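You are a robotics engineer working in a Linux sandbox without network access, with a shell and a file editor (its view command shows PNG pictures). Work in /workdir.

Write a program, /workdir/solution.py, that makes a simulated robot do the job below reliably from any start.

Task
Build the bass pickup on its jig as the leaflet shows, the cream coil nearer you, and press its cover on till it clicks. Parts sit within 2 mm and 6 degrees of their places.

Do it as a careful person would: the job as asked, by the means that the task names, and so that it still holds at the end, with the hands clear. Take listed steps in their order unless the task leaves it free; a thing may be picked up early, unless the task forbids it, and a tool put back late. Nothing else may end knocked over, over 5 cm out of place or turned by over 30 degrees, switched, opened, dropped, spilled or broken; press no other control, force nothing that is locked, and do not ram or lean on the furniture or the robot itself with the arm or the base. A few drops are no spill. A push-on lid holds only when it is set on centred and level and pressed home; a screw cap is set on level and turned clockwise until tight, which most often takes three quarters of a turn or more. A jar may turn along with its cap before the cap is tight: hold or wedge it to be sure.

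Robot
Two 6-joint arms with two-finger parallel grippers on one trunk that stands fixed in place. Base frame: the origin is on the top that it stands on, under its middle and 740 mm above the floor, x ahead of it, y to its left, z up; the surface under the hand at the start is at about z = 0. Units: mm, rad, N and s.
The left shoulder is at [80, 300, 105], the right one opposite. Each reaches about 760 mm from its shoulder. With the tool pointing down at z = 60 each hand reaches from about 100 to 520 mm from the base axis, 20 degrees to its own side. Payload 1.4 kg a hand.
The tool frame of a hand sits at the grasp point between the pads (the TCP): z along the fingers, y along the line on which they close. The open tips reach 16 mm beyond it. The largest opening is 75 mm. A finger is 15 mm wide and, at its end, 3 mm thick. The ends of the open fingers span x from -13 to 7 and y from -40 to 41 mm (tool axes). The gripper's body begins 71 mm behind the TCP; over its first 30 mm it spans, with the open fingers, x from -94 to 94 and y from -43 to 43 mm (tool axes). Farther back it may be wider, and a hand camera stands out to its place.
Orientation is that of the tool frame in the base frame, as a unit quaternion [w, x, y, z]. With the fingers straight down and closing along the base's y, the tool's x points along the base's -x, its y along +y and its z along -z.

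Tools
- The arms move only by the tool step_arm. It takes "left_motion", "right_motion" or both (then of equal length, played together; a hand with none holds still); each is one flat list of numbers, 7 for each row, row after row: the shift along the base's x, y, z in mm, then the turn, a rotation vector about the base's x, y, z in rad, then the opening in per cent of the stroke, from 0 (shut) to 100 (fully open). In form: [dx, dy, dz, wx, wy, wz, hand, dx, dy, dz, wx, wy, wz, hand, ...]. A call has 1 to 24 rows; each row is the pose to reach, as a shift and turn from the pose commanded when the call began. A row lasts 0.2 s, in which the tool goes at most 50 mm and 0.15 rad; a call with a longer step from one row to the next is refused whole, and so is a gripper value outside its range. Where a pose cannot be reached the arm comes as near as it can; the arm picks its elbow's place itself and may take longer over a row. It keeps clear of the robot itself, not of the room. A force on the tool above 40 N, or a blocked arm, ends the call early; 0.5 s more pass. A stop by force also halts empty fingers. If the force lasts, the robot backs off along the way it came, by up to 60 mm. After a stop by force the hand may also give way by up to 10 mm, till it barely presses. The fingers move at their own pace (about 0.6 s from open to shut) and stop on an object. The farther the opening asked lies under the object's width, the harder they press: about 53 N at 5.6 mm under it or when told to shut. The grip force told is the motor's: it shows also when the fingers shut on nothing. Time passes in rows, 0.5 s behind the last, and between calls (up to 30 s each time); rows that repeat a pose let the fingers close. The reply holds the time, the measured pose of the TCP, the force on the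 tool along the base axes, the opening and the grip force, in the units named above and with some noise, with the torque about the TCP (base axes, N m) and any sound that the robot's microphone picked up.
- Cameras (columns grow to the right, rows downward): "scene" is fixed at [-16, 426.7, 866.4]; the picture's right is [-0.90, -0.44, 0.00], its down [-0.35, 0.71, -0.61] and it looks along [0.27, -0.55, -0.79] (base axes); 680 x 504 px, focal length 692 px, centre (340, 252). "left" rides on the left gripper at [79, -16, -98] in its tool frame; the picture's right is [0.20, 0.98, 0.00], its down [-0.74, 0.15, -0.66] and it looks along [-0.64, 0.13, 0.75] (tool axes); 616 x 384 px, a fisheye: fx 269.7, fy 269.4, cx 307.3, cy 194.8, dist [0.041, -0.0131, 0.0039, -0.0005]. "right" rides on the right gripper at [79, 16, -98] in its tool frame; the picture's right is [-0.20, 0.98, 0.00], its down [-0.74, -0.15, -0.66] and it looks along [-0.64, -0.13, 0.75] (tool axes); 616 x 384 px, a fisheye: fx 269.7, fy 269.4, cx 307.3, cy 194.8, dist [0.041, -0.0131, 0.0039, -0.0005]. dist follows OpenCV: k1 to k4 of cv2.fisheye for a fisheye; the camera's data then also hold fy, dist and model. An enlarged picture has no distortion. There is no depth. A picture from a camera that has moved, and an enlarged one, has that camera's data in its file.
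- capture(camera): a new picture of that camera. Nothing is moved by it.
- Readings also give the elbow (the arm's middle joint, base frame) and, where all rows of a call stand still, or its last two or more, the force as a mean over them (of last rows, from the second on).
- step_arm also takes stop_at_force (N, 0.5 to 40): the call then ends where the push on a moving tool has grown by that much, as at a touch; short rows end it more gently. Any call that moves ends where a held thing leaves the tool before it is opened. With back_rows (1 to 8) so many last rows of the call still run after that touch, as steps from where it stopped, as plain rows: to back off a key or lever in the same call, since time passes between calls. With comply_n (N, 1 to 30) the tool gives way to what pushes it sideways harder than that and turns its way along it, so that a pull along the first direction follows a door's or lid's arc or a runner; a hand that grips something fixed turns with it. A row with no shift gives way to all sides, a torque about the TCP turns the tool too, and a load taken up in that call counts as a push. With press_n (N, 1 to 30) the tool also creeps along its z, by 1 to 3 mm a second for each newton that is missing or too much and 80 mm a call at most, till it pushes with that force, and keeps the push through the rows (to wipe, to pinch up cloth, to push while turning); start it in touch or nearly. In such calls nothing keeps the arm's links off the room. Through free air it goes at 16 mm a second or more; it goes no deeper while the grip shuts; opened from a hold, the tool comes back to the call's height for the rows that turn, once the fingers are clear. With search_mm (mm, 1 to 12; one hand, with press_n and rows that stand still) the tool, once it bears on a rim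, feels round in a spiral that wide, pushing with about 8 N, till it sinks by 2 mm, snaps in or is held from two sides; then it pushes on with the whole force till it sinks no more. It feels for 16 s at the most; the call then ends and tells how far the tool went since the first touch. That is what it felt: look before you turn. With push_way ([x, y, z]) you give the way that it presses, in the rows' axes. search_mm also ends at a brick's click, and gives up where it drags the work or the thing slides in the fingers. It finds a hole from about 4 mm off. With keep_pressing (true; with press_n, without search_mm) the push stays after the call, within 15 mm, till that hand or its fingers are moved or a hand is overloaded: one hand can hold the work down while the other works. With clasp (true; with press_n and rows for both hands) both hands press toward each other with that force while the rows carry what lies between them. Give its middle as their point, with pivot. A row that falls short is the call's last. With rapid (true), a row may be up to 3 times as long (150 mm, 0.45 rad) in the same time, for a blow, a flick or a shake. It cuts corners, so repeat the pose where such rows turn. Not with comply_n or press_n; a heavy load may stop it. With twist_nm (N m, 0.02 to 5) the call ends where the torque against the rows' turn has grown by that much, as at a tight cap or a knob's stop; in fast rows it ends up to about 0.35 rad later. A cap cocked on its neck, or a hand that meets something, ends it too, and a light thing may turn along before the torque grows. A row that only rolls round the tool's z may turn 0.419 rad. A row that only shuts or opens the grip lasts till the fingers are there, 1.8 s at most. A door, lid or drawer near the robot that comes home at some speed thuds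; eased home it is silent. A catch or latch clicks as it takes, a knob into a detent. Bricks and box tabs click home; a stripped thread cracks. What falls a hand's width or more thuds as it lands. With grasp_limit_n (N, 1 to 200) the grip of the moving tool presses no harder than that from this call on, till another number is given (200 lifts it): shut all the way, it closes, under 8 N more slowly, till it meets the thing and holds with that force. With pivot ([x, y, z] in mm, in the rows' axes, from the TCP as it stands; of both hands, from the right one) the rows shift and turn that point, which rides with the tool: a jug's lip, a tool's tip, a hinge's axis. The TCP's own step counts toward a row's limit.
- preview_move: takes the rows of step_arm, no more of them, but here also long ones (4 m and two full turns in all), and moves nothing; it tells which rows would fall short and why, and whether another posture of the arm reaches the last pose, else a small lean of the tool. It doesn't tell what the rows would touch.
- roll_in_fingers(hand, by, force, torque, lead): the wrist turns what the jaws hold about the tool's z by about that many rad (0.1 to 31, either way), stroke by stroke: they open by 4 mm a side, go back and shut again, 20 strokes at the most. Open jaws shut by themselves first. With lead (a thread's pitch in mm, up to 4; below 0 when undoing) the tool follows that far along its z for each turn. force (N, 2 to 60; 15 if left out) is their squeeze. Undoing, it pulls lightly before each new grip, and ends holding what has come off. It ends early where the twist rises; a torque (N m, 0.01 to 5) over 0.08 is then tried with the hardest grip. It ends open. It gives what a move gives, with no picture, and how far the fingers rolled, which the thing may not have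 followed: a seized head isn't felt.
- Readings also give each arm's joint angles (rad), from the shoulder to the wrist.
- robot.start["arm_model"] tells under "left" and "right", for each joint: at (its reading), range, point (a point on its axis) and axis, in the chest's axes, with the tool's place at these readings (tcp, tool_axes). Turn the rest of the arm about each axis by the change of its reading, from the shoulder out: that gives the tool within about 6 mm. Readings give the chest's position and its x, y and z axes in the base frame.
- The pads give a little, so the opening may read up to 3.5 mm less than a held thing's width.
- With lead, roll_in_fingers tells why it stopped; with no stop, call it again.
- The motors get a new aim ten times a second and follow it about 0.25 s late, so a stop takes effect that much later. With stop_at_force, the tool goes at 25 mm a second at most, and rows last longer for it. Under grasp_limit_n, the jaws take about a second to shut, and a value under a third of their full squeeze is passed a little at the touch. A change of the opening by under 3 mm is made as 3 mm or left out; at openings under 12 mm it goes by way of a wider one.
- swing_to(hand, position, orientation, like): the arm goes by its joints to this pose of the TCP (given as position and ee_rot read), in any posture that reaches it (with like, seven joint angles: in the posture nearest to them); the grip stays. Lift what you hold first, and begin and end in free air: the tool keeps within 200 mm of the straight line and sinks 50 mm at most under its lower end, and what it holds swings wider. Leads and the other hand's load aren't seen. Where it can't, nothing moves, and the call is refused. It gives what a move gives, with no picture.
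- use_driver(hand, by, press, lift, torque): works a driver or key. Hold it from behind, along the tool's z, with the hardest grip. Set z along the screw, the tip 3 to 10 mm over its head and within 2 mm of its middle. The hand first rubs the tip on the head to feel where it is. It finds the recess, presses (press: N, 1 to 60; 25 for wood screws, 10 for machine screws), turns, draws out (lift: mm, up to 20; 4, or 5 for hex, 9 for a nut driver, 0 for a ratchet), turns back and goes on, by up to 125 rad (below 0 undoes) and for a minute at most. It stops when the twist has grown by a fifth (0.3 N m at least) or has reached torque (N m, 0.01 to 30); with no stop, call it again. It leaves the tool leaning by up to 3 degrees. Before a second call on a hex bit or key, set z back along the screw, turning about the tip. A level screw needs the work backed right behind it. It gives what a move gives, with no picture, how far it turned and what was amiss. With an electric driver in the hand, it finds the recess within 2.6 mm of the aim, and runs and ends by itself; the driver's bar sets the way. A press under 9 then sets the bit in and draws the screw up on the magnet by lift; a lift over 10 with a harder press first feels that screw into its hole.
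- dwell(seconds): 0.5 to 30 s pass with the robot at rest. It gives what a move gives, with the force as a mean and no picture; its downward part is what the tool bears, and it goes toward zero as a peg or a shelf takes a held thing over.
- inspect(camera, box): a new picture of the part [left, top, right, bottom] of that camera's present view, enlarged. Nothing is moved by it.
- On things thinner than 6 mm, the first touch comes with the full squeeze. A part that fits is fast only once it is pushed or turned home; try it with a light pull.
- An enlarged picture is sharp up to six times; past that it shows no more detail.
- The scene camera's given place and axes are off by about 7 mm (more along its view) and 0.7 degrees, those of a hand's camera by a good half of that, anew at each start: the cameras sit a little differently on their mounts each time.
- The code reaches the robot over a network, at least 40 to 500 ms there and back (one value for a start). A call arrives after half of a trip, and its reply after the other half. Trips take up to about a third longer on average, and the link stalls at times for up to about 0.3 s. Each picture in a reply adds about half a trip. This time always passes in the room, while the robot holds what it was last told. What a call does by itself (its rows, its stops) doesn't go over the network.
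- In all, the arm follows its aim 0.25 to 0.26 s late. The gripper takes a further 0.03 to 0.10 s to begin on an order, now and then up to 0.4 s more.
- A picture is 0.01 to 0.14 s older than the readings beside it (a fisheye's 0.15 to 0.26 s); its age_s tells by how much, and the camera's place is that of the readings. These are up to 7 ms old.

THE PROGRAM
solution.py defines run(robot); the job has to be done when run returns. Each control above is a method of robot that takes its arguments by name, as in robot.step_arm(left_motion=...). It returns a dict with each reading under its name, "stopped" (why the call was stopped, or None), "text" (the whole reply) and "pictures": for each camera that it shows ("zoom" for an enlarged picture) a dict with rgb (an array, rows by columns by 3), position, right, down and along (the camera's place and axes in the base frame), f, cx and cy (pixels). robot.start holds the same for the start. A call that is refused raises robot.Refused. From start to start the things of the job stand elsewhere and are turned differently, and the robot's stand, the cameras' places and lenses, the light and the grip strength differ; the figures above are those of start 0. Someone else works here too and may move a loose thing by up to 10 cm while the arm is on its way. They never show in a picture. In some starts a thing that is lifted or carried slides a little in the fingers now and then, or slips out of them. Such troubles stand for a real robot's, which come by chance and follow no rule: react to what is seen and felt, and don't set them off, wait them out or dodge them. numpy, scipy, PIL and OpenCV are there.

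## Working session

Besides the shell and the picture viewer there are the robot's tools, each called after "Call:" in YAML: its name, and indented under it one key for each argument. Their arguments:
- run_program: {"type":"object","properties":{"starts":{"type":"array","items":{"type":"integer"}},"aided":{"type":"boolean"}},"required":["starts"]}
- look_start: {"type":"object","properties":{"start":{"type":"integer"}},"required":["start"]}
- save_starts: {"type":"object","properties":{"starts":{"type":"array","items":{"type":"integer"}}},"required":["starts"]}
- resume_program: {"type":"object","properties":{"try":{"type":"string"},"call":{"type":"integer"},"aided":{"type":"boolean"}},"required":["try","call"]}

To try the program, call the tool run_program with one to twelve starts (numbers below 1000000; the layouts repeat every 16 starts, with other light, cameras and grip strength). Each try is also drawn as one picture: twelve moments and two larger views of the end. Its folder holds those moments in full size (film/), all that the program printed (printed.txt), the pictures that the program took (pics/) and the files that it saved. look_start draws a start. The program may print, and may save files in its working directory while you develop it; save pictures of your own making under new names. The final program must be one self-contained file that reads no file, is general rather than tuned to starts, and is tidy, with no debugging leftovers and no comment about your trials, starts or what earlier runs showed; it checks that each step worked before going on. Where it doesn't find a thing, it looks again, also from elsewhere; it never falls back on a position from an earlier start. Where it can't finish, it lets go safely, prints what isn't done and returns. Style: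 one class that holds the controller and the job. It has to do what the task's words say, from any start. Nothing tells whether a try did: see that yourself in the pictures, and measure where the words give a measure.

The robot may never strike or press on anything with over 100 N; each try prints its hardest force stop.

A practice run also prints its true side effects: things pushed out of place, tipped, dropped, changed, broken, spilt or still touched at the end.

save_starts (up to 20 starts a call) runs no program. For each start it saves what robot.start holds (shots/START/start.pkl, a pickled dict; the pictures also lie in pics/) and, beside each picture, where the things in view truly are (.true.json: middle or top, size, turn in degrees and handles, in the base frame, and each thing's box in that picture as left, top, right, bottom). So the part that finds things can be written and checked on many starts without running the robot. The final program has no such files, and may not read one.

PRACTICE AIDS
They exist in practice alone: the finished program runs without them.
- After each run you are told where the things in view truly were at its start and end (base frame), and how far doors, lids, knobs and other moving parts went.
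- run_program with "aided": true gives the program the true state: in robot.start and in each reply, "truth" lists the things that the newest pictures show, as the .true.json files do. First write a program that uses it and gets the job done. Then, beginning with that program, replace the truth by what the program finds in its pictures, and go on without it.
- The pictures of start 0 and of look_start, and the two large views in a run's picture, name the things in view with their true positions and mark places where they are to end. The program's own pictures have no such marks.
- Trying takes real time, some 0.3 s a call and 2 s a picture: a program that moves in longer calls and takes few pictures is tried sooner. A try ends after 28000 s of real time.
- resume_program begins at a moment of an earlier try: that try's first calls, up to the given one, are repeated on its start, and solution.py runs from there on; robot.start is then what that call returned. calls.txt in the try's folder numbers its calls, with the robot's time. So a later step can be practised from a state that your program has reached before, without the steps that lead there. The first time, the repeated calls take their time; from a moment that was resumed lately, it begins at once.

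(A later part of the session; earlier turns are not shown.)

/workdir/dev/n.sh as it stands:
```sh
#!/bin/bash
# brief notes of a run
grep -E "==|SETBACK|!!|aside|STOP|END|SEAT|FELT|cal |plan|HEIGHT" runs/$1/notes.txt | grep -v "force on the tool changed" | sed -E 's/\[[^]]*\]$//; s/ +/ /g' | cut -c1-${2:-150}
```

Call:
run_program:
  starts: [191,176,179,181,183,189]

```text
start 191: the program ran to its end; ended at 1282 s after 652 calls; force stops 0; side effects: none; picture: runs/035_start191/film.png
truly, at the start (base frame, mm): base plate middle [185.0, 16.0, 7.0], turned -179.0 degrees; bar magnet middle [274.0, -14.0, 18.0], turned -90.0 degrees; maple spacer middle [363.0, -132.0, 18.0], turned -90.0 degrees; maple spacer middle [329.0, -132.0, 18.0], turned -90.0 degrees; cream coil middle [416.0, -259.0, 7.0], turned -88.0 degrees; black coil middle [8.0, -88.0, 7.0], turned 27.0 degrees; pole piece middle [351.0, -354.0, 12.0], turned -162.0 degrees; pole piece middle [-19.0, -149.0, 12.0], turned 74.0 degrees; pole piece middle [338.0, -78.0, 20.0], turned -174.0 degrees; pole piece middle [110.0, -238.0, 12.0], turned -140.0 degrees; pole piece middle [424.0, -78.0, 12.0], turned 7.0 degrees; pole piece middle [257.0, -248.0, 20.0], turned 102.0 degrees; pole piece middle [309.0, -167.0, 20.0], turned 174.0 degrees; pickup cover middle [202.0, -297.0, 11.0], turned -94.0 degrees; leaflet middle [541.0, 423.0, 133.0], turned -90.0 degrees; soundhole humidifier middle [358.0, -468.0, 37.0], turned -90.0 degrees
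truly, at the end (base frame, mm): base plate middle [167.0, -132.0, 25.0], turned -90.0 degrees; bar magnet middle [167.0, -132.0, 23.0], turned -90.0 degrees; cream coil middle [155.0, -133.0, 32.0], turned 90.0 degrees; black coil middle [178.0, -133.0, 32.0], turned -90.0 degrees; pole piece middle [155.0, -142.0, 32.0], turned -73.0 degrees; pole piece middle [178.0, -123.0, 32.0], turned -137.0 degrees; pole piece middle [155.0, -161.0, 32.0], turned 79.0 degrees; pole piece middle [178.0, -161.0, 32.0], turned 172.0 degrees; pole piece middle [178.0, -142.0, 32.0], turned -80.0 degrees; pole piece middle [178.0, -104.0, 32.0], turned -57.0 degrees; pole piece middle [155.0, -104.0, 32.0], turned -102.0 degrees; pole piece middle [155.0, -123.0, 32.0], turned 81.0 degrees; pickup cover middle [167.0, -132.0, 31.0], turned 90.0 degrees; pickup parts board middle [317.0, -132.0, 8.0], turned -90.0 degrees; long tone bar middle [351.0, 555.0, 7.0], turned 0.0 degrees; transverse bar middle [339.0, 593.0, 9.0], turned 0.0 degrees
Trying again: the magnet is not home.
The pickup is built and its cover has clicked home.

start 176: the program ran to its end; ended at 1093 s after 544 calls; force stops 0; side effects: none; picture: runs/035_start176/film.png
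truly, at the start (base frame, mm): base plate middle [242.0, 90.0, 20.0], turned 85.0 degrees; bar magnet middle [324.0, 36.0, 18.0], turned -90.0 degrees; maple spacer middle [413.0, -82.0, 18.0], turned -90.0 degrees; maple spacer middle [379.0, -82.0, 18.0], turned -90.0 degrees; cream coil middle [252.0, 71.0, 7.0], turned -64.0 degrees; black coil middle [64.0, -106.0, 7.0], turned -37.0 degrees; pole piece middle [272.0, -239.0, 12.0], turned -26.0 degrees; pole piece middle [439.0, -23.0, 12.0], turned -8.0 degrees; pole piece middle [329.0, -58.0, 20.0], turned 172.0 degrees; pole piece middle [459.0, -191.0, 12.0], turned 145.0 degrees; pole piece middle [464.0, -294.0, 12.0], turned -3.0 degrees; pole piece middle [410.0, 130.0, 12.0], turned -104.0 degrees; pole piece middle [456.0, 28.0, 12.0], turned -163.0 degrees; pole piece middle [234.0, -188.0, 12.0], turned 55.0 degrees; pickup cover middle [203.0, -267.0, 11.0], turned 57.0 degrees; soundhole humidifier middle [408.0, -418.0, 37.0], turned -90.0 degrees
truly, at the end (base frame, mm): base plate middle [217.0, -82.0, 25.0], turned 90.0 degrees; bar magnet middle [217.0, -82.0, 23.0], turned -90.0 degrees; maple spacer middle [198.0, -82.0, 23.0], turned -90.0 degrees; maple spacer middle [236.0, -82.0, 23.0], turned -90.0 degrees; cream coil middle [206.0, -82.0, 32.0], turned -90.0 degrees; black coil middle [228.0, -83.0, 32.0], turned 90.0 degrees; pole piece middle [229.0, -73.0, 32.0], turned -34.0 degrees; pole piece middle [229.0, -92.0, 32.0], turned 66.0 degrees; pole piece middle [206.0, -111.0, 32.0], turned 171.0 degrees; pole piece middle [206.0, -73.0, 32.0], turned 56.0 degrees; pole piece middle [206.0, -92.0, 32.0], turned 86.0 degrees; pole piece middle [206.0, -54.0, 32.0], turned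 -169.0 degrees; pole piece middle [229.0, -111.0, 32.0], turned -10.0 degrees; pole piece middle [229.0, -54.0, 32.0], turned -34.0 degrees; pickup cover middle [217.0, -82.0, 31.0], turned 90.0 degrees; pickup parts board middle [367.0, -82.0, 8.0], turned -90.0 degrees
The pickup is built and its cover has clicked home.

start 179: the program ran to its end; ended at 1147 s after 566 calls; force stops 0; side effects: none; picture: runs/035_start179/film.png
truly, at the start (base frame, mm): base plate middle [201.0, 64.0, 7.0], turned 77.0 degrees; bar magnet middle [417.0, 2.0, 18.0], turned -89.0 degrees; maple spacer middle [509.0, -114.0, 18.0], turned -89.0 degrees; maple spacer middle [475.0, -115.0, 18.0], turned -89.0 degrees; cream coil middle [144.0, -149.0, 7.0], turned -144.0 degrees; black coil middle [319.0, 81.0, 7.0], turned -89.0 degrees; pole piece middle [294.0, -183.0, 5.0], turned -14.0 degrees; pole piece middle [426.0, -354.0, 12.0], turned -73.0 degrees; pole piece middle [421.0, -250.0, 20.0], turned 29.0 degrees; pole piece middle [215.0, -23.0, 12.0], turned -59.0 degrees; pole piece middle [412.0, -143.0, 20.0], turned 87.0 degrees; pole piece middle [224.0, -181.0, 12.0], turned 118.0 degrees; pole piece middle [338.0, -313.0, 12.0], turned 0.0 degrees; pole piece middle [181.0, -320.0, 12.0], turned 113.0 degrees; pickup cover middle [323.0, -239.0, 11.0], turned 75.0 degrees; guitar polish bottle middle [399.0, -418.0, 45.0], turned -90.0 degrees
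truly, at the end (base frame, mm): base plate middle [267.0, -82.0, 25.0], turned 90.0 degrees; bar magnet middle [267.0, -83.0, 23.0], turned -91.0 degrees; maple spacer middle [287.0, -83.0, 23.0], turned -90.0 degrees; maple spacer middle [248.0, -82.0, 23.0], turned -90.0 degrees; cream coil middle [256.0, -83.0, 32.0], turned -90.0 degrees; black coil middle [279.0, -83.0, 32.0], turned -89.0 degrees; pole piece middle [256.0, -73.0, 32.0], turned 169.0 degrees; pole piece middle [256.0, -111.0, 32.0], turned -134.0 degrees; pole piece middle [256.0, -54.0, 32.0], turned 32.0 degrees; pole piece middle [279.0, -73.0, 32.0], turned -58.0 degrees; pole piece middle [256.0, -92.0, 32.0], turned 29.0 degrees; pole piece middle [279.0, -111.0, 32.0], turned -166.0 degrees; pole piece middle [279.0, -92.0, 32.0], turned -102.0 degrees; pole piece middle [279.0, -54.0, 32.0], turned 56.0 degrees; pickup cover middle [267.0, -82.0, 31.0], turned -89.0 degrees; pickup parts board middle [463.0, -115.0, 8.0], turned -89.0 degrees
The pickup is built and its cover has clicked home.

start 181: the program ran to its end; ended at 1327 s after 642 calls; force stops 0; side effects: none; picture: runs/035_start181/film.png
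truly, at the start (base frame, mm): base plate middle [482.0, 85.0, 21.0], turned -111.0 degrees; bar magnet middle [392.0, 0.0, 18.0], turned -86.0 degrees; maple spacer middle [489.0, -110.0, 18.0], turned -86.0 degrees; maple spacer middle [455.0, -113.0, 18.0], turned -86.0 degrees; cream coil middle [261.0, 51.0, 7.0], turned -99.0 degrees; black coil middle [153.0, 68.0, 7.0], turned 38.0 degrees; pole piece middle [278.0, -279.0, 12.0], turned 138.0 degrees; pole piece middle [197.0, -41.0, 12.0], turned -28.0 degrees; pole piece middle [282.0, -331.0, 12.0], turned -164.0 degrees; pole piece middle [297.0, -21.0, 12.0], turned 51.0 degrees; pole piece middle [240.0, -236.0, 12.0], turned -74.0 degrees; pole piece middle [135.0, -14.0, 12.0], turned -101.0 degrees; pole piece middle [406.0, -125.0, 20.0], turned -88.0 degrees; pole piece middle [362.0, -372.0, 12.0], turned -153.0 degrees; pickup cover middle [187.0, -326.0, 11.0], turned -133.0 degrees; guitar polish bottle middle [399.0, -468.0, 45.0], turned -90.0 degrees
truly, at the end (base frame, mm): base plate middle [267.0, -132.0, 25.0], turned -90.0 degrees; bar magnet middle [267.0, -132.0, 23.0], turned -90.0 degrees; maple spacer middle [248.0, -131.0, 23.0], turned -90.0 degrees; maple spacer middle [287.0, -132.0, 23.0], turned 90.0 degrees; cream coil middle [256.0, -131.0, 32.0], turned -90.0 degrees; black coil middle [278.0, -131.0, 32.0], turned 90.0 degrees; pole piece middle [278.0, -141.0, 32.0], turned 79.0 degrees; pole piece middle [279.0, -103.0, 32.0], turned -177.0 degrees; pole piece middle [256.0, -103.0, 32.0], turned -147.0 degrees; pole piece middle [256.0, -160.0, 32.0], turned -124.0 degrees; pole piece middle [278.0, -122.0, 32.0], turned 15.0 degrees; pole piece middle [256.0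, -122.0, 32.0], turned -168.0 degrees; pole piece middle [256.0, -141.0, 32.0], turned -89.0 degrees; pole piece middle [278.0, -160.0, 32.0], turned 146.0 degrees; pickup cover middle [267.0, -132.0, 31.0], turned -90.0 degrees; pickup parts board middle [446.0, -114.0, 8.0], turned -86.0 degrees
Trying again: the plate slipped out of the fingers.
Trying again: the fingers did not get down beside the plate.
Trying again: the fingers did not get down beside the plate.
Trying again: the cover slipped out of the fingers.
The pickup is built and its cover has clicked home.

start 183: the program ran to its end; ended at 1265 s after 537 calls; force stops 0; side effects: none; picture: runs/035_start183/film.png
truly, at the start (base frame, mm): base plate middle [440.0, -13.0, 22.0], turned -89.0 degrees; bar magnet middle [375.0, -15.0, 18.0], turned -89.0 degrees; maple spacer middle [466.0, -131.0, 18.0], turned -89.0 degrees; maple spacer middle [432.0, -132.0, 18.0], turned -89.0 degrees; cream coil middle [82.0, -88.0, 7.0], turned 18.0 degrees; black coil middle [160.0, 59.0, 7.0], turned -107.0 degrees; pole piece middle [322.0, -262.0, 12.0], turned -161.0 degrees; pole piece middle [161.0, -62.0, 12.0], turned 142.0 degrees; pole piece middle [369.0, -249.0, 20.0], turned 36.0 degrees; pole piece middle [189.0, -99.0, 12.0], turned -105.0 degrees; pole piece middle [446.0, -337.0, 5.0], turned 0.0 degrees; pole piece middle [451.0, -363.0, 12.0], turned 25.0 degrees; pole piece middle [369.0, -130.0, 20.0], turned 179.0 degrees; pole piece middle [385.0, -159.0, 20.0], turned -34.0 degrees; pickup cover middle [212.0, -297.0, 11.0], turned -118.0 degrees; guitar polish bottle middle [399.0, -468.0, 45.0], turned -90.0 degrees
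truly, at the end (base frame, mm): base plate middle [267.0, -132.0, 25.0], turned -90.0 degrees; bar magnet middle [267.0, -132.0, 23.0], turned -90.0 degrees; maple spacer middle [286.0, -132.0, 23.0], turned -90.0 degrees; maple spacer middle [248.0, -132.0, 23.0], turned -90.0 degrees; cream coil middle [255.0, -132.0, 32.0], turned 90.0 degrees; black coil middle [278.0, -132.0, 32.0], turned -90.0 degrees; pole piece middle [278.0, -142.0, 32.0], turned -56.0 degrees; pole piece middle [278.0, -123.0, 32.0], turned 56.0 degrees; pole piece middle [256.0, -123.0, 32.0], turned -159.0 degrees; pole piece middle [278.0, -103.0, 32.0], turned 101.0 degrees; pole piece middle [256.0, -161.0, 32.0], turned -11.0 degrees; pole piece middle [256.0, -103.0, 32.0], turned -79.0 degrees; pole piece middle [279.0, -161.0, 32.0], turned 57.0 degrees; pole piece middle [256.0, -141.0, 32.0], turned -33.0 degrees; pickup cover middle [267.0, -132.0, 31.0], turned -90.0 degrees; pickup parts board middle [420.0, -132.0, 8.0], turned -89.0 degrees
The pickup is built and its cover has clicked home.

start 189: the program ran to its end; ended at 1054 s after 500 calls; force stops 0; side effects: none; picture: runs/035_start189/film.png
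truly, at the start (base frame, mm): base plate middle [266.0, 16.0, 16.0], turned -104.0 degrees; bar magnet middle [374.0, -14.0, 18.0], turned -90.0 degrees; maple spacer middle [463.0, -132.0, 18.0], turned -90.0 degrees; maple spacer middle [429.0, -132.0, 18.0], turned -90.0 degrees; cream coil middle [298.0, 34.0, 7.0], turned -82.0 degrees; black coil middle [151.0, -34.0, 7.0], turned -161.0 degrees; pole piece middle [460.0, -80.0, 20.0], turned 97.0 degrees; pole piece middle [366.0, -250.0, 20.0], turned -21.0 degrees; pole piece middle [345.0, -71.0, 12.0], turned -17.0 degrees; pole piece middle [521.0, -99.0, 12.0], turned -38.0 degrees; pole piece middle [169.0, -152.0, 12.0], turned 98.0 degrees; pole piece middle [399.0, -371.0, 12.0], turned 81.0 degrees; pole piece middle [508.0, 30.0, 12.0], turned 120.0 degrees; pole piece middle [524.0, -58.0, 12.0], turned 58.0 degrees; pickup cover middle [174.0, -227.0, 11.0], turned 149.0 degrees; guitar polish bottle middle [399.0, -468.0, 45.0], turned -90.0 degrees
truly, at the end (base frame, mm): base plate middle [267.0, -132.0, 25.0], turned -90.0 degrees; bar magnet middle [267.0, -132.0, 23.0], turned -90.0 degrees; maple spacer middle [247.0, -132.0, 23.0], turned 90.0 degrees; maple spacer middle [286.0, -133.0, 23.0], turned 89.0 degrees; cream coil middle [256.0, -132.0, 32.0], turned -90.0 degrees; black coil middle [279.0, -132.0, 32.0], turned -90.0 degrees; pole piece middle [256.0, -161.0, 32.0], turned 7.0 degrees; pole piece middle [255.0, -142.0, 32.0], turned -20.0 degrees; pole piece middle [256.0, -123.0, 32.0], turned -16.0 degrees; pole piece middle [278.0, -142.0, 32.0], turned 56.0 degrees; pole piece middle [279.0, -104.0, 32.0], turned 10.0 degrees; pole piece middle [279.0, -123.0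, 32.0], turned 79.0 degrees; pole piece middle [256.0, -104.0, 32.0], turned 146.0 degrees; pole piece middle [278.0, -161.0, 32.0], turned 147.0 degrees; pickup cover middle [267.0, -132.0, 31.0], turned -90.0 degrees; pickup parts board middle [417.0, -132.0, 8.0], turned -90.0 degrees
The pickup is built and its cover has clicked home.
```

```bash
cd /workdir; dev/n.sh 035_start191 170 | sed -n 1,75p; echo; dev/n.sh 035_start181 170 | sed -n 1,30p
```

```text
46 cal 11 [ 0.44 0.36 0.56 1.75 -0.36] [ 2.38 1.9 -4.31] [ 164.65 -133.95] 1.29
46 == plate [184.87 13.66 1.25] 0.77 61.90
48 plan 1.52 0.77 0.20 70 1.00 0 0.00
70 HEIGHT 0.55 3.80 
78 SEAT [-0.01 0.2 0.69 -0.71 0.07 0.07] 0.26 1.09 
78 == magnet [275.27 -18.05 13.41] 0.27 132.00
78 plan 0.28 0.27 88.76 28 0.00 0 0.00
114 HEIGHT 1.94 0.80 
134 HEIGHT 0.76 0.80 
142 SEAT [ 1.99 -0.43 1.85 0.29 -1.15 -0.33] 2.03 2.57 
159 FELT 0.63
174 FELT 2.34
175 SETBACK the magnet is not home 
175 == magnet [ 164.37 -135.93 21.95] 1.19 325.80
177 plan 0.36 1.19 88.64 28 0.00 0 0.00
213 HEIGHT -0.14 0.80 
221 SEAT [0.98 0.7 0.57 0.27 1.63 0.54] 1.05 1.57 
238 FELT 0.96
254 FELT 0.59
255 == spacer [ 327.58 -138.05 12.8 ] 0.73 471.30
256 plan 0.57 0.73 88.83 21.00 0.00 0 0.00
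290 HEIGHT 1.12 0.80 
311 HEIGHT 0.54 0.80 
317 SEAT [ 0.05 0.08 -0.26 1.06 -0.76 -0.23] 0.22 0.76 
317 == spacer [ 361.7 -138.07 12.55] 0.59 593.30
317 plan 0.46 0.59 88.73 21.00 0.00 0 0.00
353 HEIGHT -0.79 0.80 
361 SEAT [ 0.66 0.36 0.52 0.85 0.37 -0.15] 0.67 0.77 
361 == black coil [ 7.29 -86.78 4.04] 0.69 672.80
364 plan 3.87 9.32 -154.52 38 0.00 0 0.00
387 HEIGHT 0.78 4.90 
393 SEAT [ 0.48 -0.14 0.96 -0.36 -0.03 0.46] 0.57 1.05 
393 == cream coil [ 412.29 -266.53 -2.93] 0.49 721.50
393 plan 1.71 0.49 -89.02 38 3.15 0 0.00
417 HEIGHT 3.67 4.90 
424 SEAT [ 0.18 -0.43 0.98 -0.12 0.01 -0.2 ] 0.59 1.01 
424 == pole [ 15. -147.8 0. ] 0.00 771.20
426 plan 1.73 0.00 15.00 25.50 3.25 0 0.00
445 !! stopped in row 2 (right hand): it sank and bears again, or is held from two sides; the commanded pose is now the measured one the right tool went since the first t
445 HEIGHT 1.46 8.25 
448 SEAT [-0.03 0.03 0.74 -0.01 -0.01 0. ] 0.03 0.75 
448 == pole [ -21. -146.8 0. ] 0.00 816.30
451 plan 2.10 0.00 -150.00 25.50 3.25 0 0.00
473 !! stopped in row 2 (right hand): it sank and bears again, or is held from two sides; the commanded pose is now the measured one the right tool went since the first t
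473 HEIGHT 3.47 9.33 
476 SEAT [ 0.24 -0.08 0.27 0.06 0.14 0. ] 0.24 0.29 
476 == pole [422. -83.8 0. ] 0.00 871.00
476 plan 2.10 0.00 90.00 25.50 3.25 0 0.00
491 !! None the right tool went since the first touch: 
491 HEIGHT 0.93 8.25 
494 SEAT [-0.03 0. -0.06 -0. -0.01 -0. ] 0.03 0.07 
494 == pole [ 107. -239.8 0. ] 0.00 920.30
496 plan 26.50 28.00 0.00 25.50 7.58 0 11.35
512 !! stopped in row 2 (right hand): it sank and bears again, or is held from two sides; the commanded pose is now the measured one the right tool went since the first t
512 HEIGHT 6.65 12.58 
515 SEAT [-0.08 -0.28 0.51 0.15 -0.05 0. ] 0.28 0.53 
515 == pole [ 253. -252.8 8. ] 0.00 985.00
515 plan 1.73 0.00 15.00 25.50 3.25 0 0.00
531 !! None the right tool went since the first touch: 
531 HEIGHT 2.72 9.33 
534 SEAT [-0.1 0.03 0.06 -0.03 -0.05 0. ] 0.10 0.07 
534 == pole [ 306. -172.8 8. ] 0.00 1034.20
535 plan 2.10 0.00 -90.00 25.50 3.25 0 0.00
556 !! stopped in row 2 (right hand): it sank and bears again, or is held from two sides; the commanded pose is now the measured one the right tool went since the first t
556 HEIGHT 2.45 9.33 
559 SEAT [-0.08 0.05 -0.19 -0.05 -0.04 0. ] 0.08 0.19 
559 == pole [ 344. -360.8 0. ] 0.00 1085.90
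559 plan 2.10 0.00 90.00 25.50 3.25 0 0.00
574 !! None the right tool went since the first touch: 
574 HEIGHT 1.68 8.25 
577 SEAT [ 0.15 0. -0.44 -0.02 0.09 -0. ] 0.15 0.45 
577 == pole [337. -81.8 8. ] 0.00 1133.20
577 plan 2.10 0.00 -75.00 25.50 3.25 0 0.00
595 !! None the right tool went since the first touch: 
595 HEIGHT 3.46 10.42 

44 cal 11 [ 0.01 0.36 1.24 0.42 -0.22] [ 2.11 -0.81 -5.8 ] [ 260.67 -132.36] 1.06
44 == plate [478.09 83.31 13.83] 2.39 65.60
44 plan 8.54 30.08 68.06 70 1.00 0 0.00
61 !! stopped in row 9 (right hand): the held thing left the tool; the commanded pose is now the measured one stopped in row 9 (right hand): the held thing left the tool;
61 SETBACK the plate slipped out of the fingers 
87 == plate [338.57 -63.84 0.47] 0.08 160.90
87 plan 23.75 9.94 91.31 59 1.00 0 0.00
98 SETBACK the fingers did not get down beside the plate 
98 == plate [337.62 -63.07 -0.07] 0.34 203.00
99 plan 20.26 0.34 91.45 59 1.00 0 0.00
110 SETBACK the fingers did not get down beside the plate 
110 == plate [337.87 -63.69 0.1 ] 0.22 225.50
111 plan 22.19 10.21 91.23 59 1.00 0 0.00
131 HEIGHT 0.50 3.80 
137 SEAT [ 0.03 0.07 0.69 -0.57 0.16 0.33] 0.35 1.11 
137 == magnet [387.26 -0.11 14.21] 0.61 272.00
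137 plan 0.27 0.61 93.89 28 0.00 0 0.00
171 HEIGHT -0.30 0.80 
177 SEAT [ 0.04 -0.55 0.73 -1.12 -1.21 -0.41] 0.78 1.58 
193 FELT -0.43
208 FELT -0.22
209 == spacer [ 450.2 -113.79 15.84] 1.31 420.20
210 plan 0.47 1.31 -86.23 21.00 0.00 0 0.00
246 HEIGHT -0.26 0.80 
252 SEAT [ 0.6 -0.08 0.37 0.41 -0.2 0.11] 0.61 0.51 
252 == spacer [ 484. -111.67 16.06] 1.21 504.90
252 plan 0.56 1.21 93.64 21.00 0.00 0 0.00
285 HEIGHT -1.24 0.80 
291 SEAT [ 0.7 0.16 0.44 1.35 -0.18 0.22] 0.71 0.61 
291 == black coil [147.91 68.72 2.86] 0.30 581.00
```

View /workdir/runs/035_start191/film.png

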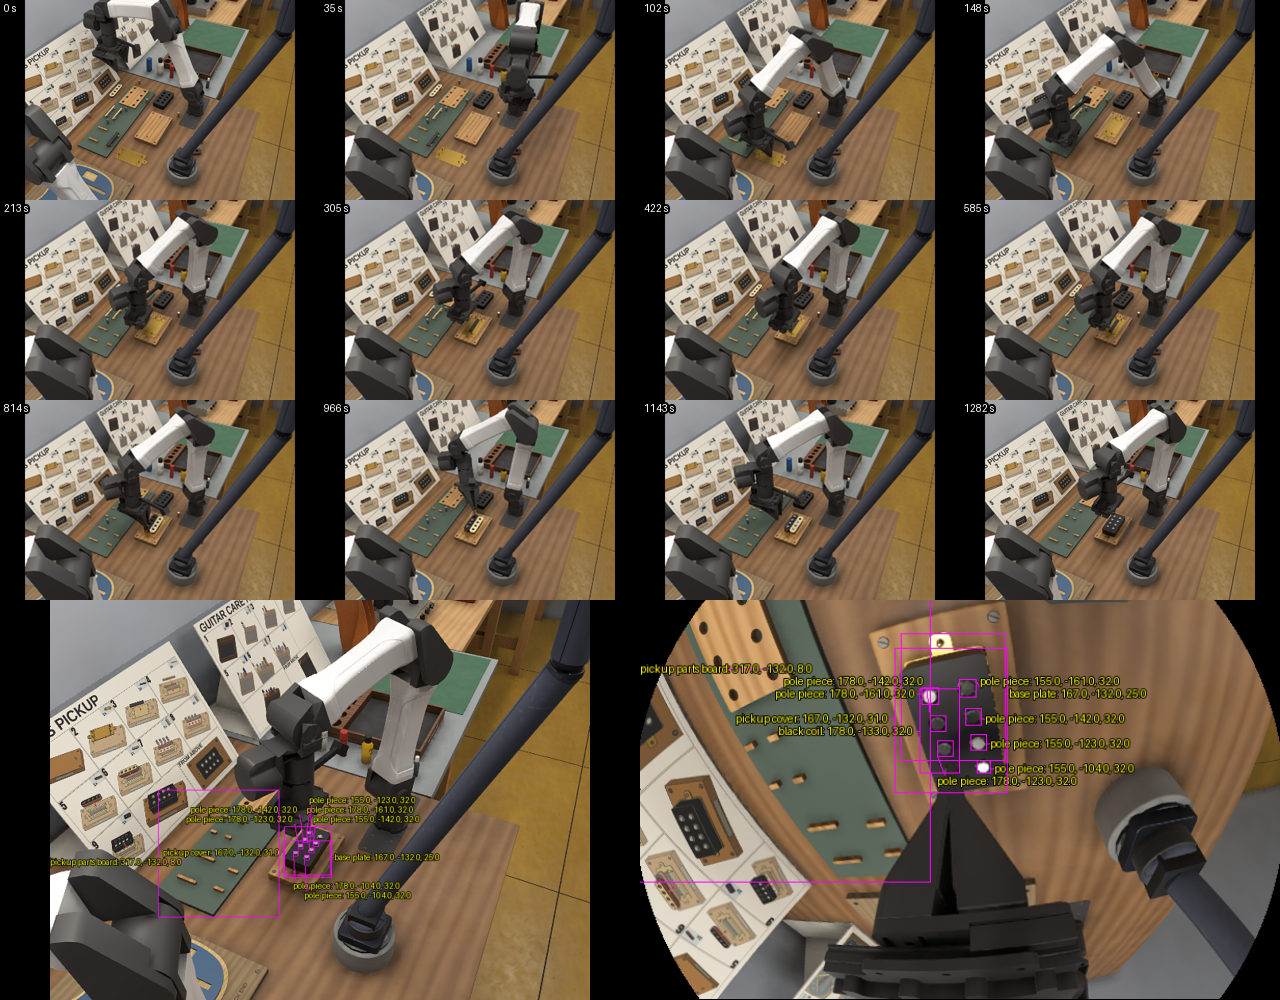

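```bash
cd /workdir; sed -n '/^87 == plate/,/^137 == mag/p' runs/035_start181/notes.txt | cut -c1-200; python3 dev/show.py 035_181 -s420 91 93 103 105; sed -n '/== cover/,$p' runs/035_start181/notes.txt | cut -c1-170
```

```text
87 == plate [338.57 -63.84   0.47] 0.08 160.90
87 plan 23.75 9.94 91.31 59 1.00 0 0.00
89 track 0.98 0.28 0.63
91 track 0.99 0.34 0.79
94   touch 1 3.12 [1.2 1.8 2. ]
94 felt -0.87 [1.2 1.8 2. ]
98 !! stopped in row 3 (right hand): the force on the tool changed by as much as was asked; the commanded pose now lies on the row's line, as far along as the tool got stopped in row 3 (right hand): t
98 down [ 1.75 -8.06  8.33] [-1.2 -1.1  1. ]
98 SETBACK the fingers did not get down beside the plate 
98 == plate [337.62 -63.07  -0.07] 0.34 203.00
99 plan 20.26 0.34 91.45 59 1.00 0 0.00
101 track 1.00 0.24 1.43
103 track 0.99 0.22 1.05
106   touch 1 2.26 [0.6 0.8 2.6]
106 felt -0.95 [0.6 0.8 2.6]
110 !! stopped in row 5 (right hand): the force on the tool changed by as much as was asked; the commanded pose now lies on the row's line, as far along as the tool got stopped in row 5 (right hand): 
110 down [ 1.4  -8.3   7.24] [-1.5 -0.7  0.2]
110 SETBACK the fingers did not get down beside the plate 
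110 == plate [337.87 -63.69   0.1 ] 0.22 225.50
111 plan 22.19 10.21 91.23 59 1.00 0 0.00
113 track 0.98 0.46 1.51
115 track 0.94 0.13 0.34
118   touch 1 3.14 [-0.9  1.   3.2]
118 felt -0.30 [-0.9  1.   3.2]
122 down [-1.72  0.25  0.99] [0.4 0.8 4.9]
123 grip 52.90 50.30
123 grasp [ 0.   -1.49 -0.   -0.35  0.    0.13]
125 held 0.98 [ 0.47 -0.16  0.53 -0.33 -0.12  0.25] [0.98 0.   0.  ]
127 held 0.95 [-0.06 -0.    0.07  0.08  0.03 -0.  ] [0.95 0.   0.  ]
127 aim [ 0.38  0.37 37.23  0.46 -0.36  0.29] 0.60
129 held 0.93 [ 0.01  0.01  0.01  0.18 -0.1  -0.02] [0.93 0.   0.  ]
129 aim [-0.34 -0.06 12.35 -0.14 -0.04 -0.27] 0.49
131 at [ 0.14 -0.35  0.5  -0.35 -0.21  0.27] [1.6 1.7 3.4]
131 HEIGHT 0.50 3.80 [1.6 1.7 3.4]
137 SEAT [ 0.03  0.07  0.69 -0.57  0.16  0.33] 0.35 1.11 [0.97 0.95 0.94 0.52]
137 == magnet [387.26  -0.11  14.21] 0.61 272.00
562 == cover [ 179.67 -327.69    0.74] 0.27 1185.10
564 preview every row is in reach
564 plan 0.13 0.27 46.82 68 0.00 0 0.00
565 preview every row is in reach
567 track 0.89 0.36 0.31
569 track 0.94 0.48 0.48
571 down [ 0.05  0.25 -0.3 ] [ 1.6 -0.6  1.4]
572 grip 51.40 24.60
572 grasp [-0.    0.34  0.   -0.25  0.    0.14]
573 !! stopped in row 6 (right hand): the held thing left the tool; the commanded pose is now the measured one stopped in row 6 (right hand): the held thing left the tool
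573 SETBACK the cover slipped out of the fingers 
598 mat 7982.59 272 [ 438.  -113.9]
598 border [ 1.   -0.02  0.  ] 544.95 189.70
598 border [ 0. -1.  0.] 414.36 388.25
598 found cover [ 193.38 -348.89    0.22    0.61] [ 177.44 -359.43    0.31    0.2 ]
598 poles 533,199,12:0.24 98,-400,4:0.23 223,119,12:0.18 -115,-139,12:0.16 -42,60,12:0.16 -56,-323,4:0.16 -103,-158,12:0.15 527,-275,12:0.14 -114,-230,4:0.14 -108,-112,4:
598 == cover [ 193.38 -348.89    0.22] 1.03 1238.20
600 preview every row is in reach
600 plan 0.13 1.03 33.39 68 0.00 0 0.00
601 preview every row is in reach
603 track 0.92 0.47 0.12
605 track 0.96 0.57 0.46
607 down [ 0.8  -0.87 -0.09] [ 0.6 -0.4  0. ]
608 grip 51.40 24.60
608 grasp [-0.   -0.11  0.    0.04  0.   -0.23]
610 held 0.91 [ 1.03 -0.16  0.25 -0.17 -0.02  0.07] [0.47 0.91 0.  ]
612 held 0.90 [-0.06 -0.01  0.1  -0.17  0.1  -0.04] [0.9  0.89 0.  ]
612 aim [-1.39  2.31 35.5   0.45 -0.03 -0.33] 2.70
614 held 0.96 [-0.12 -0.    0.14  0.01  0.1  -0.01] [0.96 0.   0.  ]
614 aim [ 0.56 -1.72 25.97 -0.25 -0.07  0.24] 1.84
616 held 0.97 [-0.08  0.01  0.09 -0.01  0.07  0.03] [0.97 0.   0.  ]
616 aim [-0.09 -0.71 25.55 -0.08  0.38  0.16] 0.75
618 at [-0.2  -0.4   2.03 -0.08 -0.11  0.39] [-1.4 -1.8 -1.1]
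618 HEIGHT 2.03 8 [-1.4 -1.8 -1.1]
624 SEAT [ 0.01  0.28  1.57 -0.08  0.1   0.17] 0.42 1.70 [0.89 0.87 0.28 0.18]
631   touch 1 17.80 [0.8 0.7 5.2]
631 jig 0.08
637   touch 2 42.80 [-0.5  0.4  5.5]
638 !! None heard: snap
638 press 30 [4.09 2.35 6.17] [-1.6  5.1 30.2]
640   touch 1 41.49 [-1.7 -0.6  4.3]
640 FELT -0.46
642 END t 1326.90
```

```bash
cd /workdir; for d in runs/0[12]*_start* runs/03*_start*; do [ -f $d/printed.txt ] && n=$(grep -c . $d/printed.txt) && echo "$(basename $d): $(sed 's/Trying again: //; s/the //g; s/out of fingers//' $d/printed.txt | cut -c1-60 | uniq -c | awk '{$1=($1>1?$1"x":"");print}' | tr '\n' '|' | cut -c1-330)"; done | tail -52
```

```text
011_start33:  !! stopped in row 5 (right hand): force on tool changed by a| t: 140.8| left_position: [400.0, 297.0, 109.9]| left_ee_rot: [0.004, -0.002, 1.0, -0.002]| left_wrist_force: [0.0, -0.3, -0.5]| left_torque: [-0.03, -0.04, -0.02]| left_opening: 74.9| left_grip_force: 0.0| left_joint angles: [0.005, 0.429, 0.0, 1.361, 1.344, 1.566,| 
011_start40:  !! stopped in row 6 (right hand): force on tool changed by a| t: 138.3| left_position: [397.9, 297.7, 134.8]| left_ee_rot: [0.001, -0.003, 1.0, -0.003]| left_wrist_force: [0.3, 0.2, 0.8]| left_torque: [0.02, 0.03, 0.0]| left_opening: 75.0| left_grip_force: 0.1| left_joint angles: [0.003, 0.435, 0.0, 1.253, 1.45, 1.566, 0| left_
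011_start46:  !! stopped in row 5 (right hand): force on tool changed by a| t: 119.4| left_position: [399.0, 298.0, 128.9]| left_ee_rot: [0.003, -0.004, 1.0, -0.002]| left_wrist_force: [0.4, -0.5, -0.9]| left_torque: [-0.02, -0.02, -0.01]| left_opening: 75.0| left_grip_force: 0.1| left_joint angles: [0.003, 0.433, 0.0, 1.281, 1.422, 1.567,| 
012_start0:  skip [ 400. -110. 230.] [ 0.59 -0.25 2.76 -0.94 1.59 -2.3| skip [ 400. -110. 230.] [ 0.32 -0.22 2.73 -0.94 1.31 2.3| [399.9, -109.4, 230.0] [0.703, -0.452, 0.543, -0.079] [-0.89|
013_start49:  File "solution.py", line 1114, in run| d.run()| ~~~~~^^| File "solution.py", line 1036, in run| self.build("pole", coil, shift(x, 0, -6))| ~~~~~~~~~~^^^^^^^^^^^^^^^^^^^^^^^^^^^^^^^| File "solution.py", line 1019, in build| self.pick(part, host.pose @ local)| ~~~~~~~~~^^^^^^^^^^^^^^^^^^^^^^^^^| File "solution.py", line 923, in p
013_start56:  ~~~~~^^| File "solution.py", line 1030, in run| plate = self.build("plate", self.jig, shift(z=16))| File "solution.py", line 1019, in build| self.pick(part, host.pose @ local)| ~~~~~~~~~^^^^^^^^^^^^^^^^^^^^^^^^^| File "solution.py", line 912, in pick| self.track(part, False)| ~~~~~~~~~~^^^^^^^^^^^^^| File "solution.py", line 90
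014_start49:  dn15 [ 0.3 -0.6 1.2] 0 [ 0.3 -0.6 1.1] 0 [ 0.3 -0.7 1.1]| dn15 [ 0.1 -0.9 1.7] 0 [ 0.1 -0.9 1.6] 0 [ 0.1 -1. 1.6]| dn15 [-0.8 -1. 1. ] dwell [-0.9 -1. 0.9] dn6 [ 0.1 -0.8| dn15 [-1. -0.9 0. ] 0 [-1.1 -0.9 0. ] 0 [-1.1 -0.9 0. ]| dn15 [-0.8 -0.9 -0.7] 0 [-0.8 -0.9 -0.7] 0 [-0.8 -1. -0.6]| dn15 [-1.4 -0.6 -1.2] dwell [-1.5 -0.7 -
014_start56:  dn15 [0. 0. 0.9] 0 [0. 0. 0.8] 0 [-0.1 -0.1 0.8] u.7 [-| dn15 [0.3 0.1 0.7] 0 [0.2 0.1 0.6] 0 [0.2 0.1 0.6] u.7 [ 0.4| dn15 [-0.1 -0.5 1.3] dwell [-0.2 -0.6 1.1] dn6 [ 0.4 -0.4| dn15 [-0.4 -0.3 0.3] 0 [-0.4 -0.3 0.3] 0 [-0.4 -0.3 0.3]| dn15 [-0.3 -0.6 13.2]! 0 [ 1. 0.4 14.7] 0 [ 1. 0.4 14.7]| dn15 [-0.7 -0.5 16.1] dwell [-0.7 -
015_start65:  magnet is 0.5 mm beside and 1.7 mm over its seat.| magnet is 0.8 mm beside and 1.4 mm over its seat.| spacer is not where it was seen.| black coil is 1.2 mm beside and 2.0 mm over its seat.| black coil is 1.4 mm beside and 2.4 mm over its seat.| black coil is 1.4 mm beside and 2.3 mm over its seat.| black coil is 1.6 mm beside 
015_start67:  fingers did not close on magnet.| black coil is 0.2 mm beside and 2.8 mm over its seat.| black coil is 0.1 mm beside and 2.1 mm over its seat.| black coil is 0.3 mm beside and 2.4 mm over its seat.| black coil is 0.2 mm beside and 2.6 mm over its seat.| black coil is 0.2 mm beside and 2.3 mm over its seat.| black coil is 0.2 mm
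015_start70:  magnet is 0.6 mm beside and 2.1 mm over its seat.| magnet does not go into its seat.| magnet is 0.4 mm beside and 1.8 mm over its seat.| magnet does not go into its seat.| magnet is 0.5 mm beside and 2.5 mm over its seat.| magnet does not go into its seat.| fingers did not close on magnet.| magnet is 0.5 mm beside and 1.4 mm ov
015_start72: 2x spacer is not where it was seen.| spacer does not show in its seat.| black coil is 0.4 mm beside and 3.5 mm over its seat.| black coil is 0.3 mm beside and 3.1 mm over its seat.| black coil is 0.8 mm beside and 4.5 mm over its seat.| black coil is 0.4 mm beside and 3.4 mm over its seat.| black coil is 0.9 mm beside and 3.5 mm
015_start74:  magnet is 0.4 mm beside and 1.6 mm over its seat.|5x spacer is not where it was seen.| spacer does not show in fingers.| black coil is 0.2 mm beside and 2.3 mm over its seat.| black coil is 0.3 mm beside and 2.9 mm over its seat.| black coil is 0.2 mm beside and 2.8 mm over its seat.| black coil is 0.4 mm beside and 3.3 mm over
015_start77:  magnet is 0.6 mm beside and 1.4 mm over its seat.| magnet slipped .| magnet is 0.3 mm beside and 1.4 mm over its seat.| magnet is 0.4 mm beside and 1.6 mm over its seat.| fingers did not close on magnet.| magnet does not go into its seat.| fingers did not close on magnet.| magnet is 0.3 mm beside and 2.0 mm over its seat.| st):
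016_start81:  pole does not show in its seat.|7x pole does not go into its seat.| all last):| File "solution.py", line 1473, in run| d.run()| ~~~~~^^| File "solution.py", line 1417, in run| self.build("pole", coil, shift(x, 0, -6))| ~~~~~~~~~~^^^^^^^^^^^^^^^^^^^^^^^^^^^^^^^| File "solution.py", line 1465, in build| try: return super().build(
016_start83:  spacer is 0.5 mm beside and 1.7 mm over its seat.| spacer is 0.8 mm beside and 1.6 mm over its seat.| spacer is not where it was seen.| spacer does not show in fingers.| cream coil slipped .| pole does not show in its seat.| jig does not show where it was.| fingers did not close on pole.| pole is not where it was seen.| pole sl
016_start86:  plate is not where it was seen.| spacer does not show in its seat.| spacer is 0.6 mm beside and 2.1 mm over its seat.| spacer is 1.8 mm beside and 3.3 mm over its seat.| pole is 0.1 mm beside and 2.4 mm over its seat.| pole is not where it was seen.|6x pole does not go into its seat.| all last):| File "solution.py", line 1473, 
016_start90:  spacer does not go into its seat.| pole does not show in its seat.|2x pole does not go into its seat.| pole is not where it was seen.|2x pole does not go into its seat.| pole is not where it was seen.| jig does not show where it was.| all last):| File "solution.py", line 1473, in run| d.run()| ~~~~~^^| File "solution.py", line 
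018_start97:  cover does not go into its seat.| The pickup is built and its cover has clicked home.|
018_start99:  spacer slipped .|7x spacer was not felt where it was seen.| Stopped: spacer could not be put in its place. Not fitted: s|
019_start100: 8x no grasp of plate is within reach.| Stopped: plate could not be put in its place. Not fitted: pl|
019_start101:  The pickup is built and its cover has clicked home.|
019_start107:  plate slipped .| pole does not go into its seat.| The pickup is built and its cover has clicked home.|
019_start111:  magnet slipped .|8x hand did not get where it was sent.| Stopped: black coil could not be put in its place. Not fitte|
020_start111:  38 28.724021673202515|
021_start111:  130 65.08005118370056|
023_start107: | ~~~~~~~~~~^^^^^^^^^^^^^| File "scipy/spatial/_qhull.pyx", line 2492, in scipy.spati| File "scipy/spatial/_qhull.pyx", line 356, in scipy.spatia| scipy.spatial._qhull.QhullError: QH6214 qhull input error: n|| While executing: | qhull i Qt| Options selected for Qhull 2020.2.r 2020/08/31:| run-id 1550905136 incidence Qtriangulate
025_start103: 5x pole is not where it was seen.| The pickup is built and its cover has clicked home.|
025_start105:  plate slipped .| pole slipped .|3x pole is not where it was seen.|2x pole does not show in fingers.| pole is not where it was seen.| pole is not home.| pole is not where it was seen.| pole does not show in fingers.| pole is not where it was seen.| Stopped: pole could not be put in its place. Not fitted: pol|
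025_start116:  fingers did not close on plate.| fingers did not get down beside plate.| fingers did not close on plate.|2x plate is not where it was seen.| fingers did not get down beside pole.| The pickup is built and its cover has clicked home.|
025_start127: 2x magnet slipped .|2x fingers did not get down beside black coil.| cream coil was not felt where it was seen.|7x fingers did not get down beside pole.|8x no grasp of pole is within reach.| Stopped: pole could not be put in its place. Not fitted: pol|
027_start135:  magnet does not show in its seat.| cream coil slipped .| The pickup is built and its cover has clicked home.|
027_start140:  plate slipped .|7x pole is not where it was seen.| fingers did not get down beside pole.|2x no grasp of pole is within reach.| Stopped: pole could not be put in its place. Not fitted: pol|
027_start143:  magnet slipped .|2x fingers did not get down beside magnet.| magnet slipped .|10x hand did not get where it was sent.| Stopped: black coil could not be put in its place. Not fitte|
030_start132:  fingers did not close on plate.| The pickup is built and its cover has clicked home.|
030_start137:  The pickup is built and its cover has clicked home.|
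030_start156:  The pickup is built and its cover has clicked home.|
030_start159:  no grasp of pole is within reach.| pole slipped .|2x no grasp of pole is within reach.| fingers did not get down beside pole.|2x no grasp of pole is within reach.| fingers did not get down beside pole.|5x no grasp of pole is within reach.| fingers did not get down beside pole.| pole is not where it was seen.|2x no grasp of pole
033_start170:  The pickup is built and its cover has clicked home.|
033_start175:  fingers did not get down beside pole.|2x no grasp of pole is within reach.| pole is not where it was seen.| fingers did not get down beside pole.|5x no grasp of pole is within reach.| fingers did not get down beside pole.|2x no grasp of pole is within reach.| Stopped: pole could not be put in its place. Not fitted: pol|
035_start176:  The pickup is built and its cover has clicked home.|
035_start179:  The pickup is built and its cover has clicked home.|
035_start181:  plate slipped .|2x fingers did not get down beside plate.| cover slipped .| The pickup is built and its cover has clicked home.|
035_start183:  The pickup is built and its cover has clicked home.|
035_start189:  The pickup is built and its cover has clicked home.|
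035_start191:  magnet is not home.| The pickup is built and its cover has clicked home.|
```

```bash
cd /workdir; ls; ls dev; wc -l dev/src/*.py; cat dev/hook.py; ls runs | tail -10
```

```text
dev
pics
runs
shots
solution.py
start0
v
__pycache__
bord.py
build.py
bundle.py
cal1.pkl
cal1.py
cal17.pkl
cal2.py
cal3.py
cal4.pkl
data.py
ed.py
f1.py
f2.pkl
f2.py
fr.py
fr2.py
fr3.py
fr4.py
fr5.py
hook.py
hook_plain.py
hook_truth.py
kin.py
laya.pkl
layb.pkl
m1.py
m2.pkl
m2.py
m3.py
maps.pkl
mastdata.pkl
n.sh
off.py
parts.py
plot.py
pr.py
pr2.py
pr3.py
pr4.py
pr5.py
pr6.py
pr7.py
pr8.py
pr9.py
s1.py
s2.py
s3.py
s4.py
servo.py
show.py
sim.py
src
src_v15
src_v16
src_v17
src_v18
src_v19
src_v20
src_v21
survey_script.py
t1.py
t10.py
t11.py
t15.py
t2.pkl
t2.py
t3.py
t4.pkl
t4.py
t5.py
t6.pkl
t6.py
t7.py
t8.py
t9.py
tb.py
tf.py
th.py
tp.py
truth.pkl
tt.py
vis.py
  104 dev/src/a_head.py
  273 dev/src/b_model.py
  220 dev/src/c_vision.py
  290 dev/src/d_arm.py
  155 dev/src/e_see.py
  199 dev/src/f_find.py
  122 dev/src/g_job.py
  399 dev/src/h_hand.py
   73 dev/src/z_dev.py
 1835 total
NAMES={'base plate':'plate','bar magnet':'magnet','maple spacer':'spacer','cream coil':'cream coil','black coil':'black coil','pole piece':'pole','pickup cover':'cover','pickup parts board':'mat'}
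class Hook(Dev):
    def build(s,*a):
        try: return super().build(*a)
        finally: s.save()
032_start159
033_start170
033_start175
034_start175
035_start176
035_start179
035_start181
035_start183
035_start189
035_start191
```

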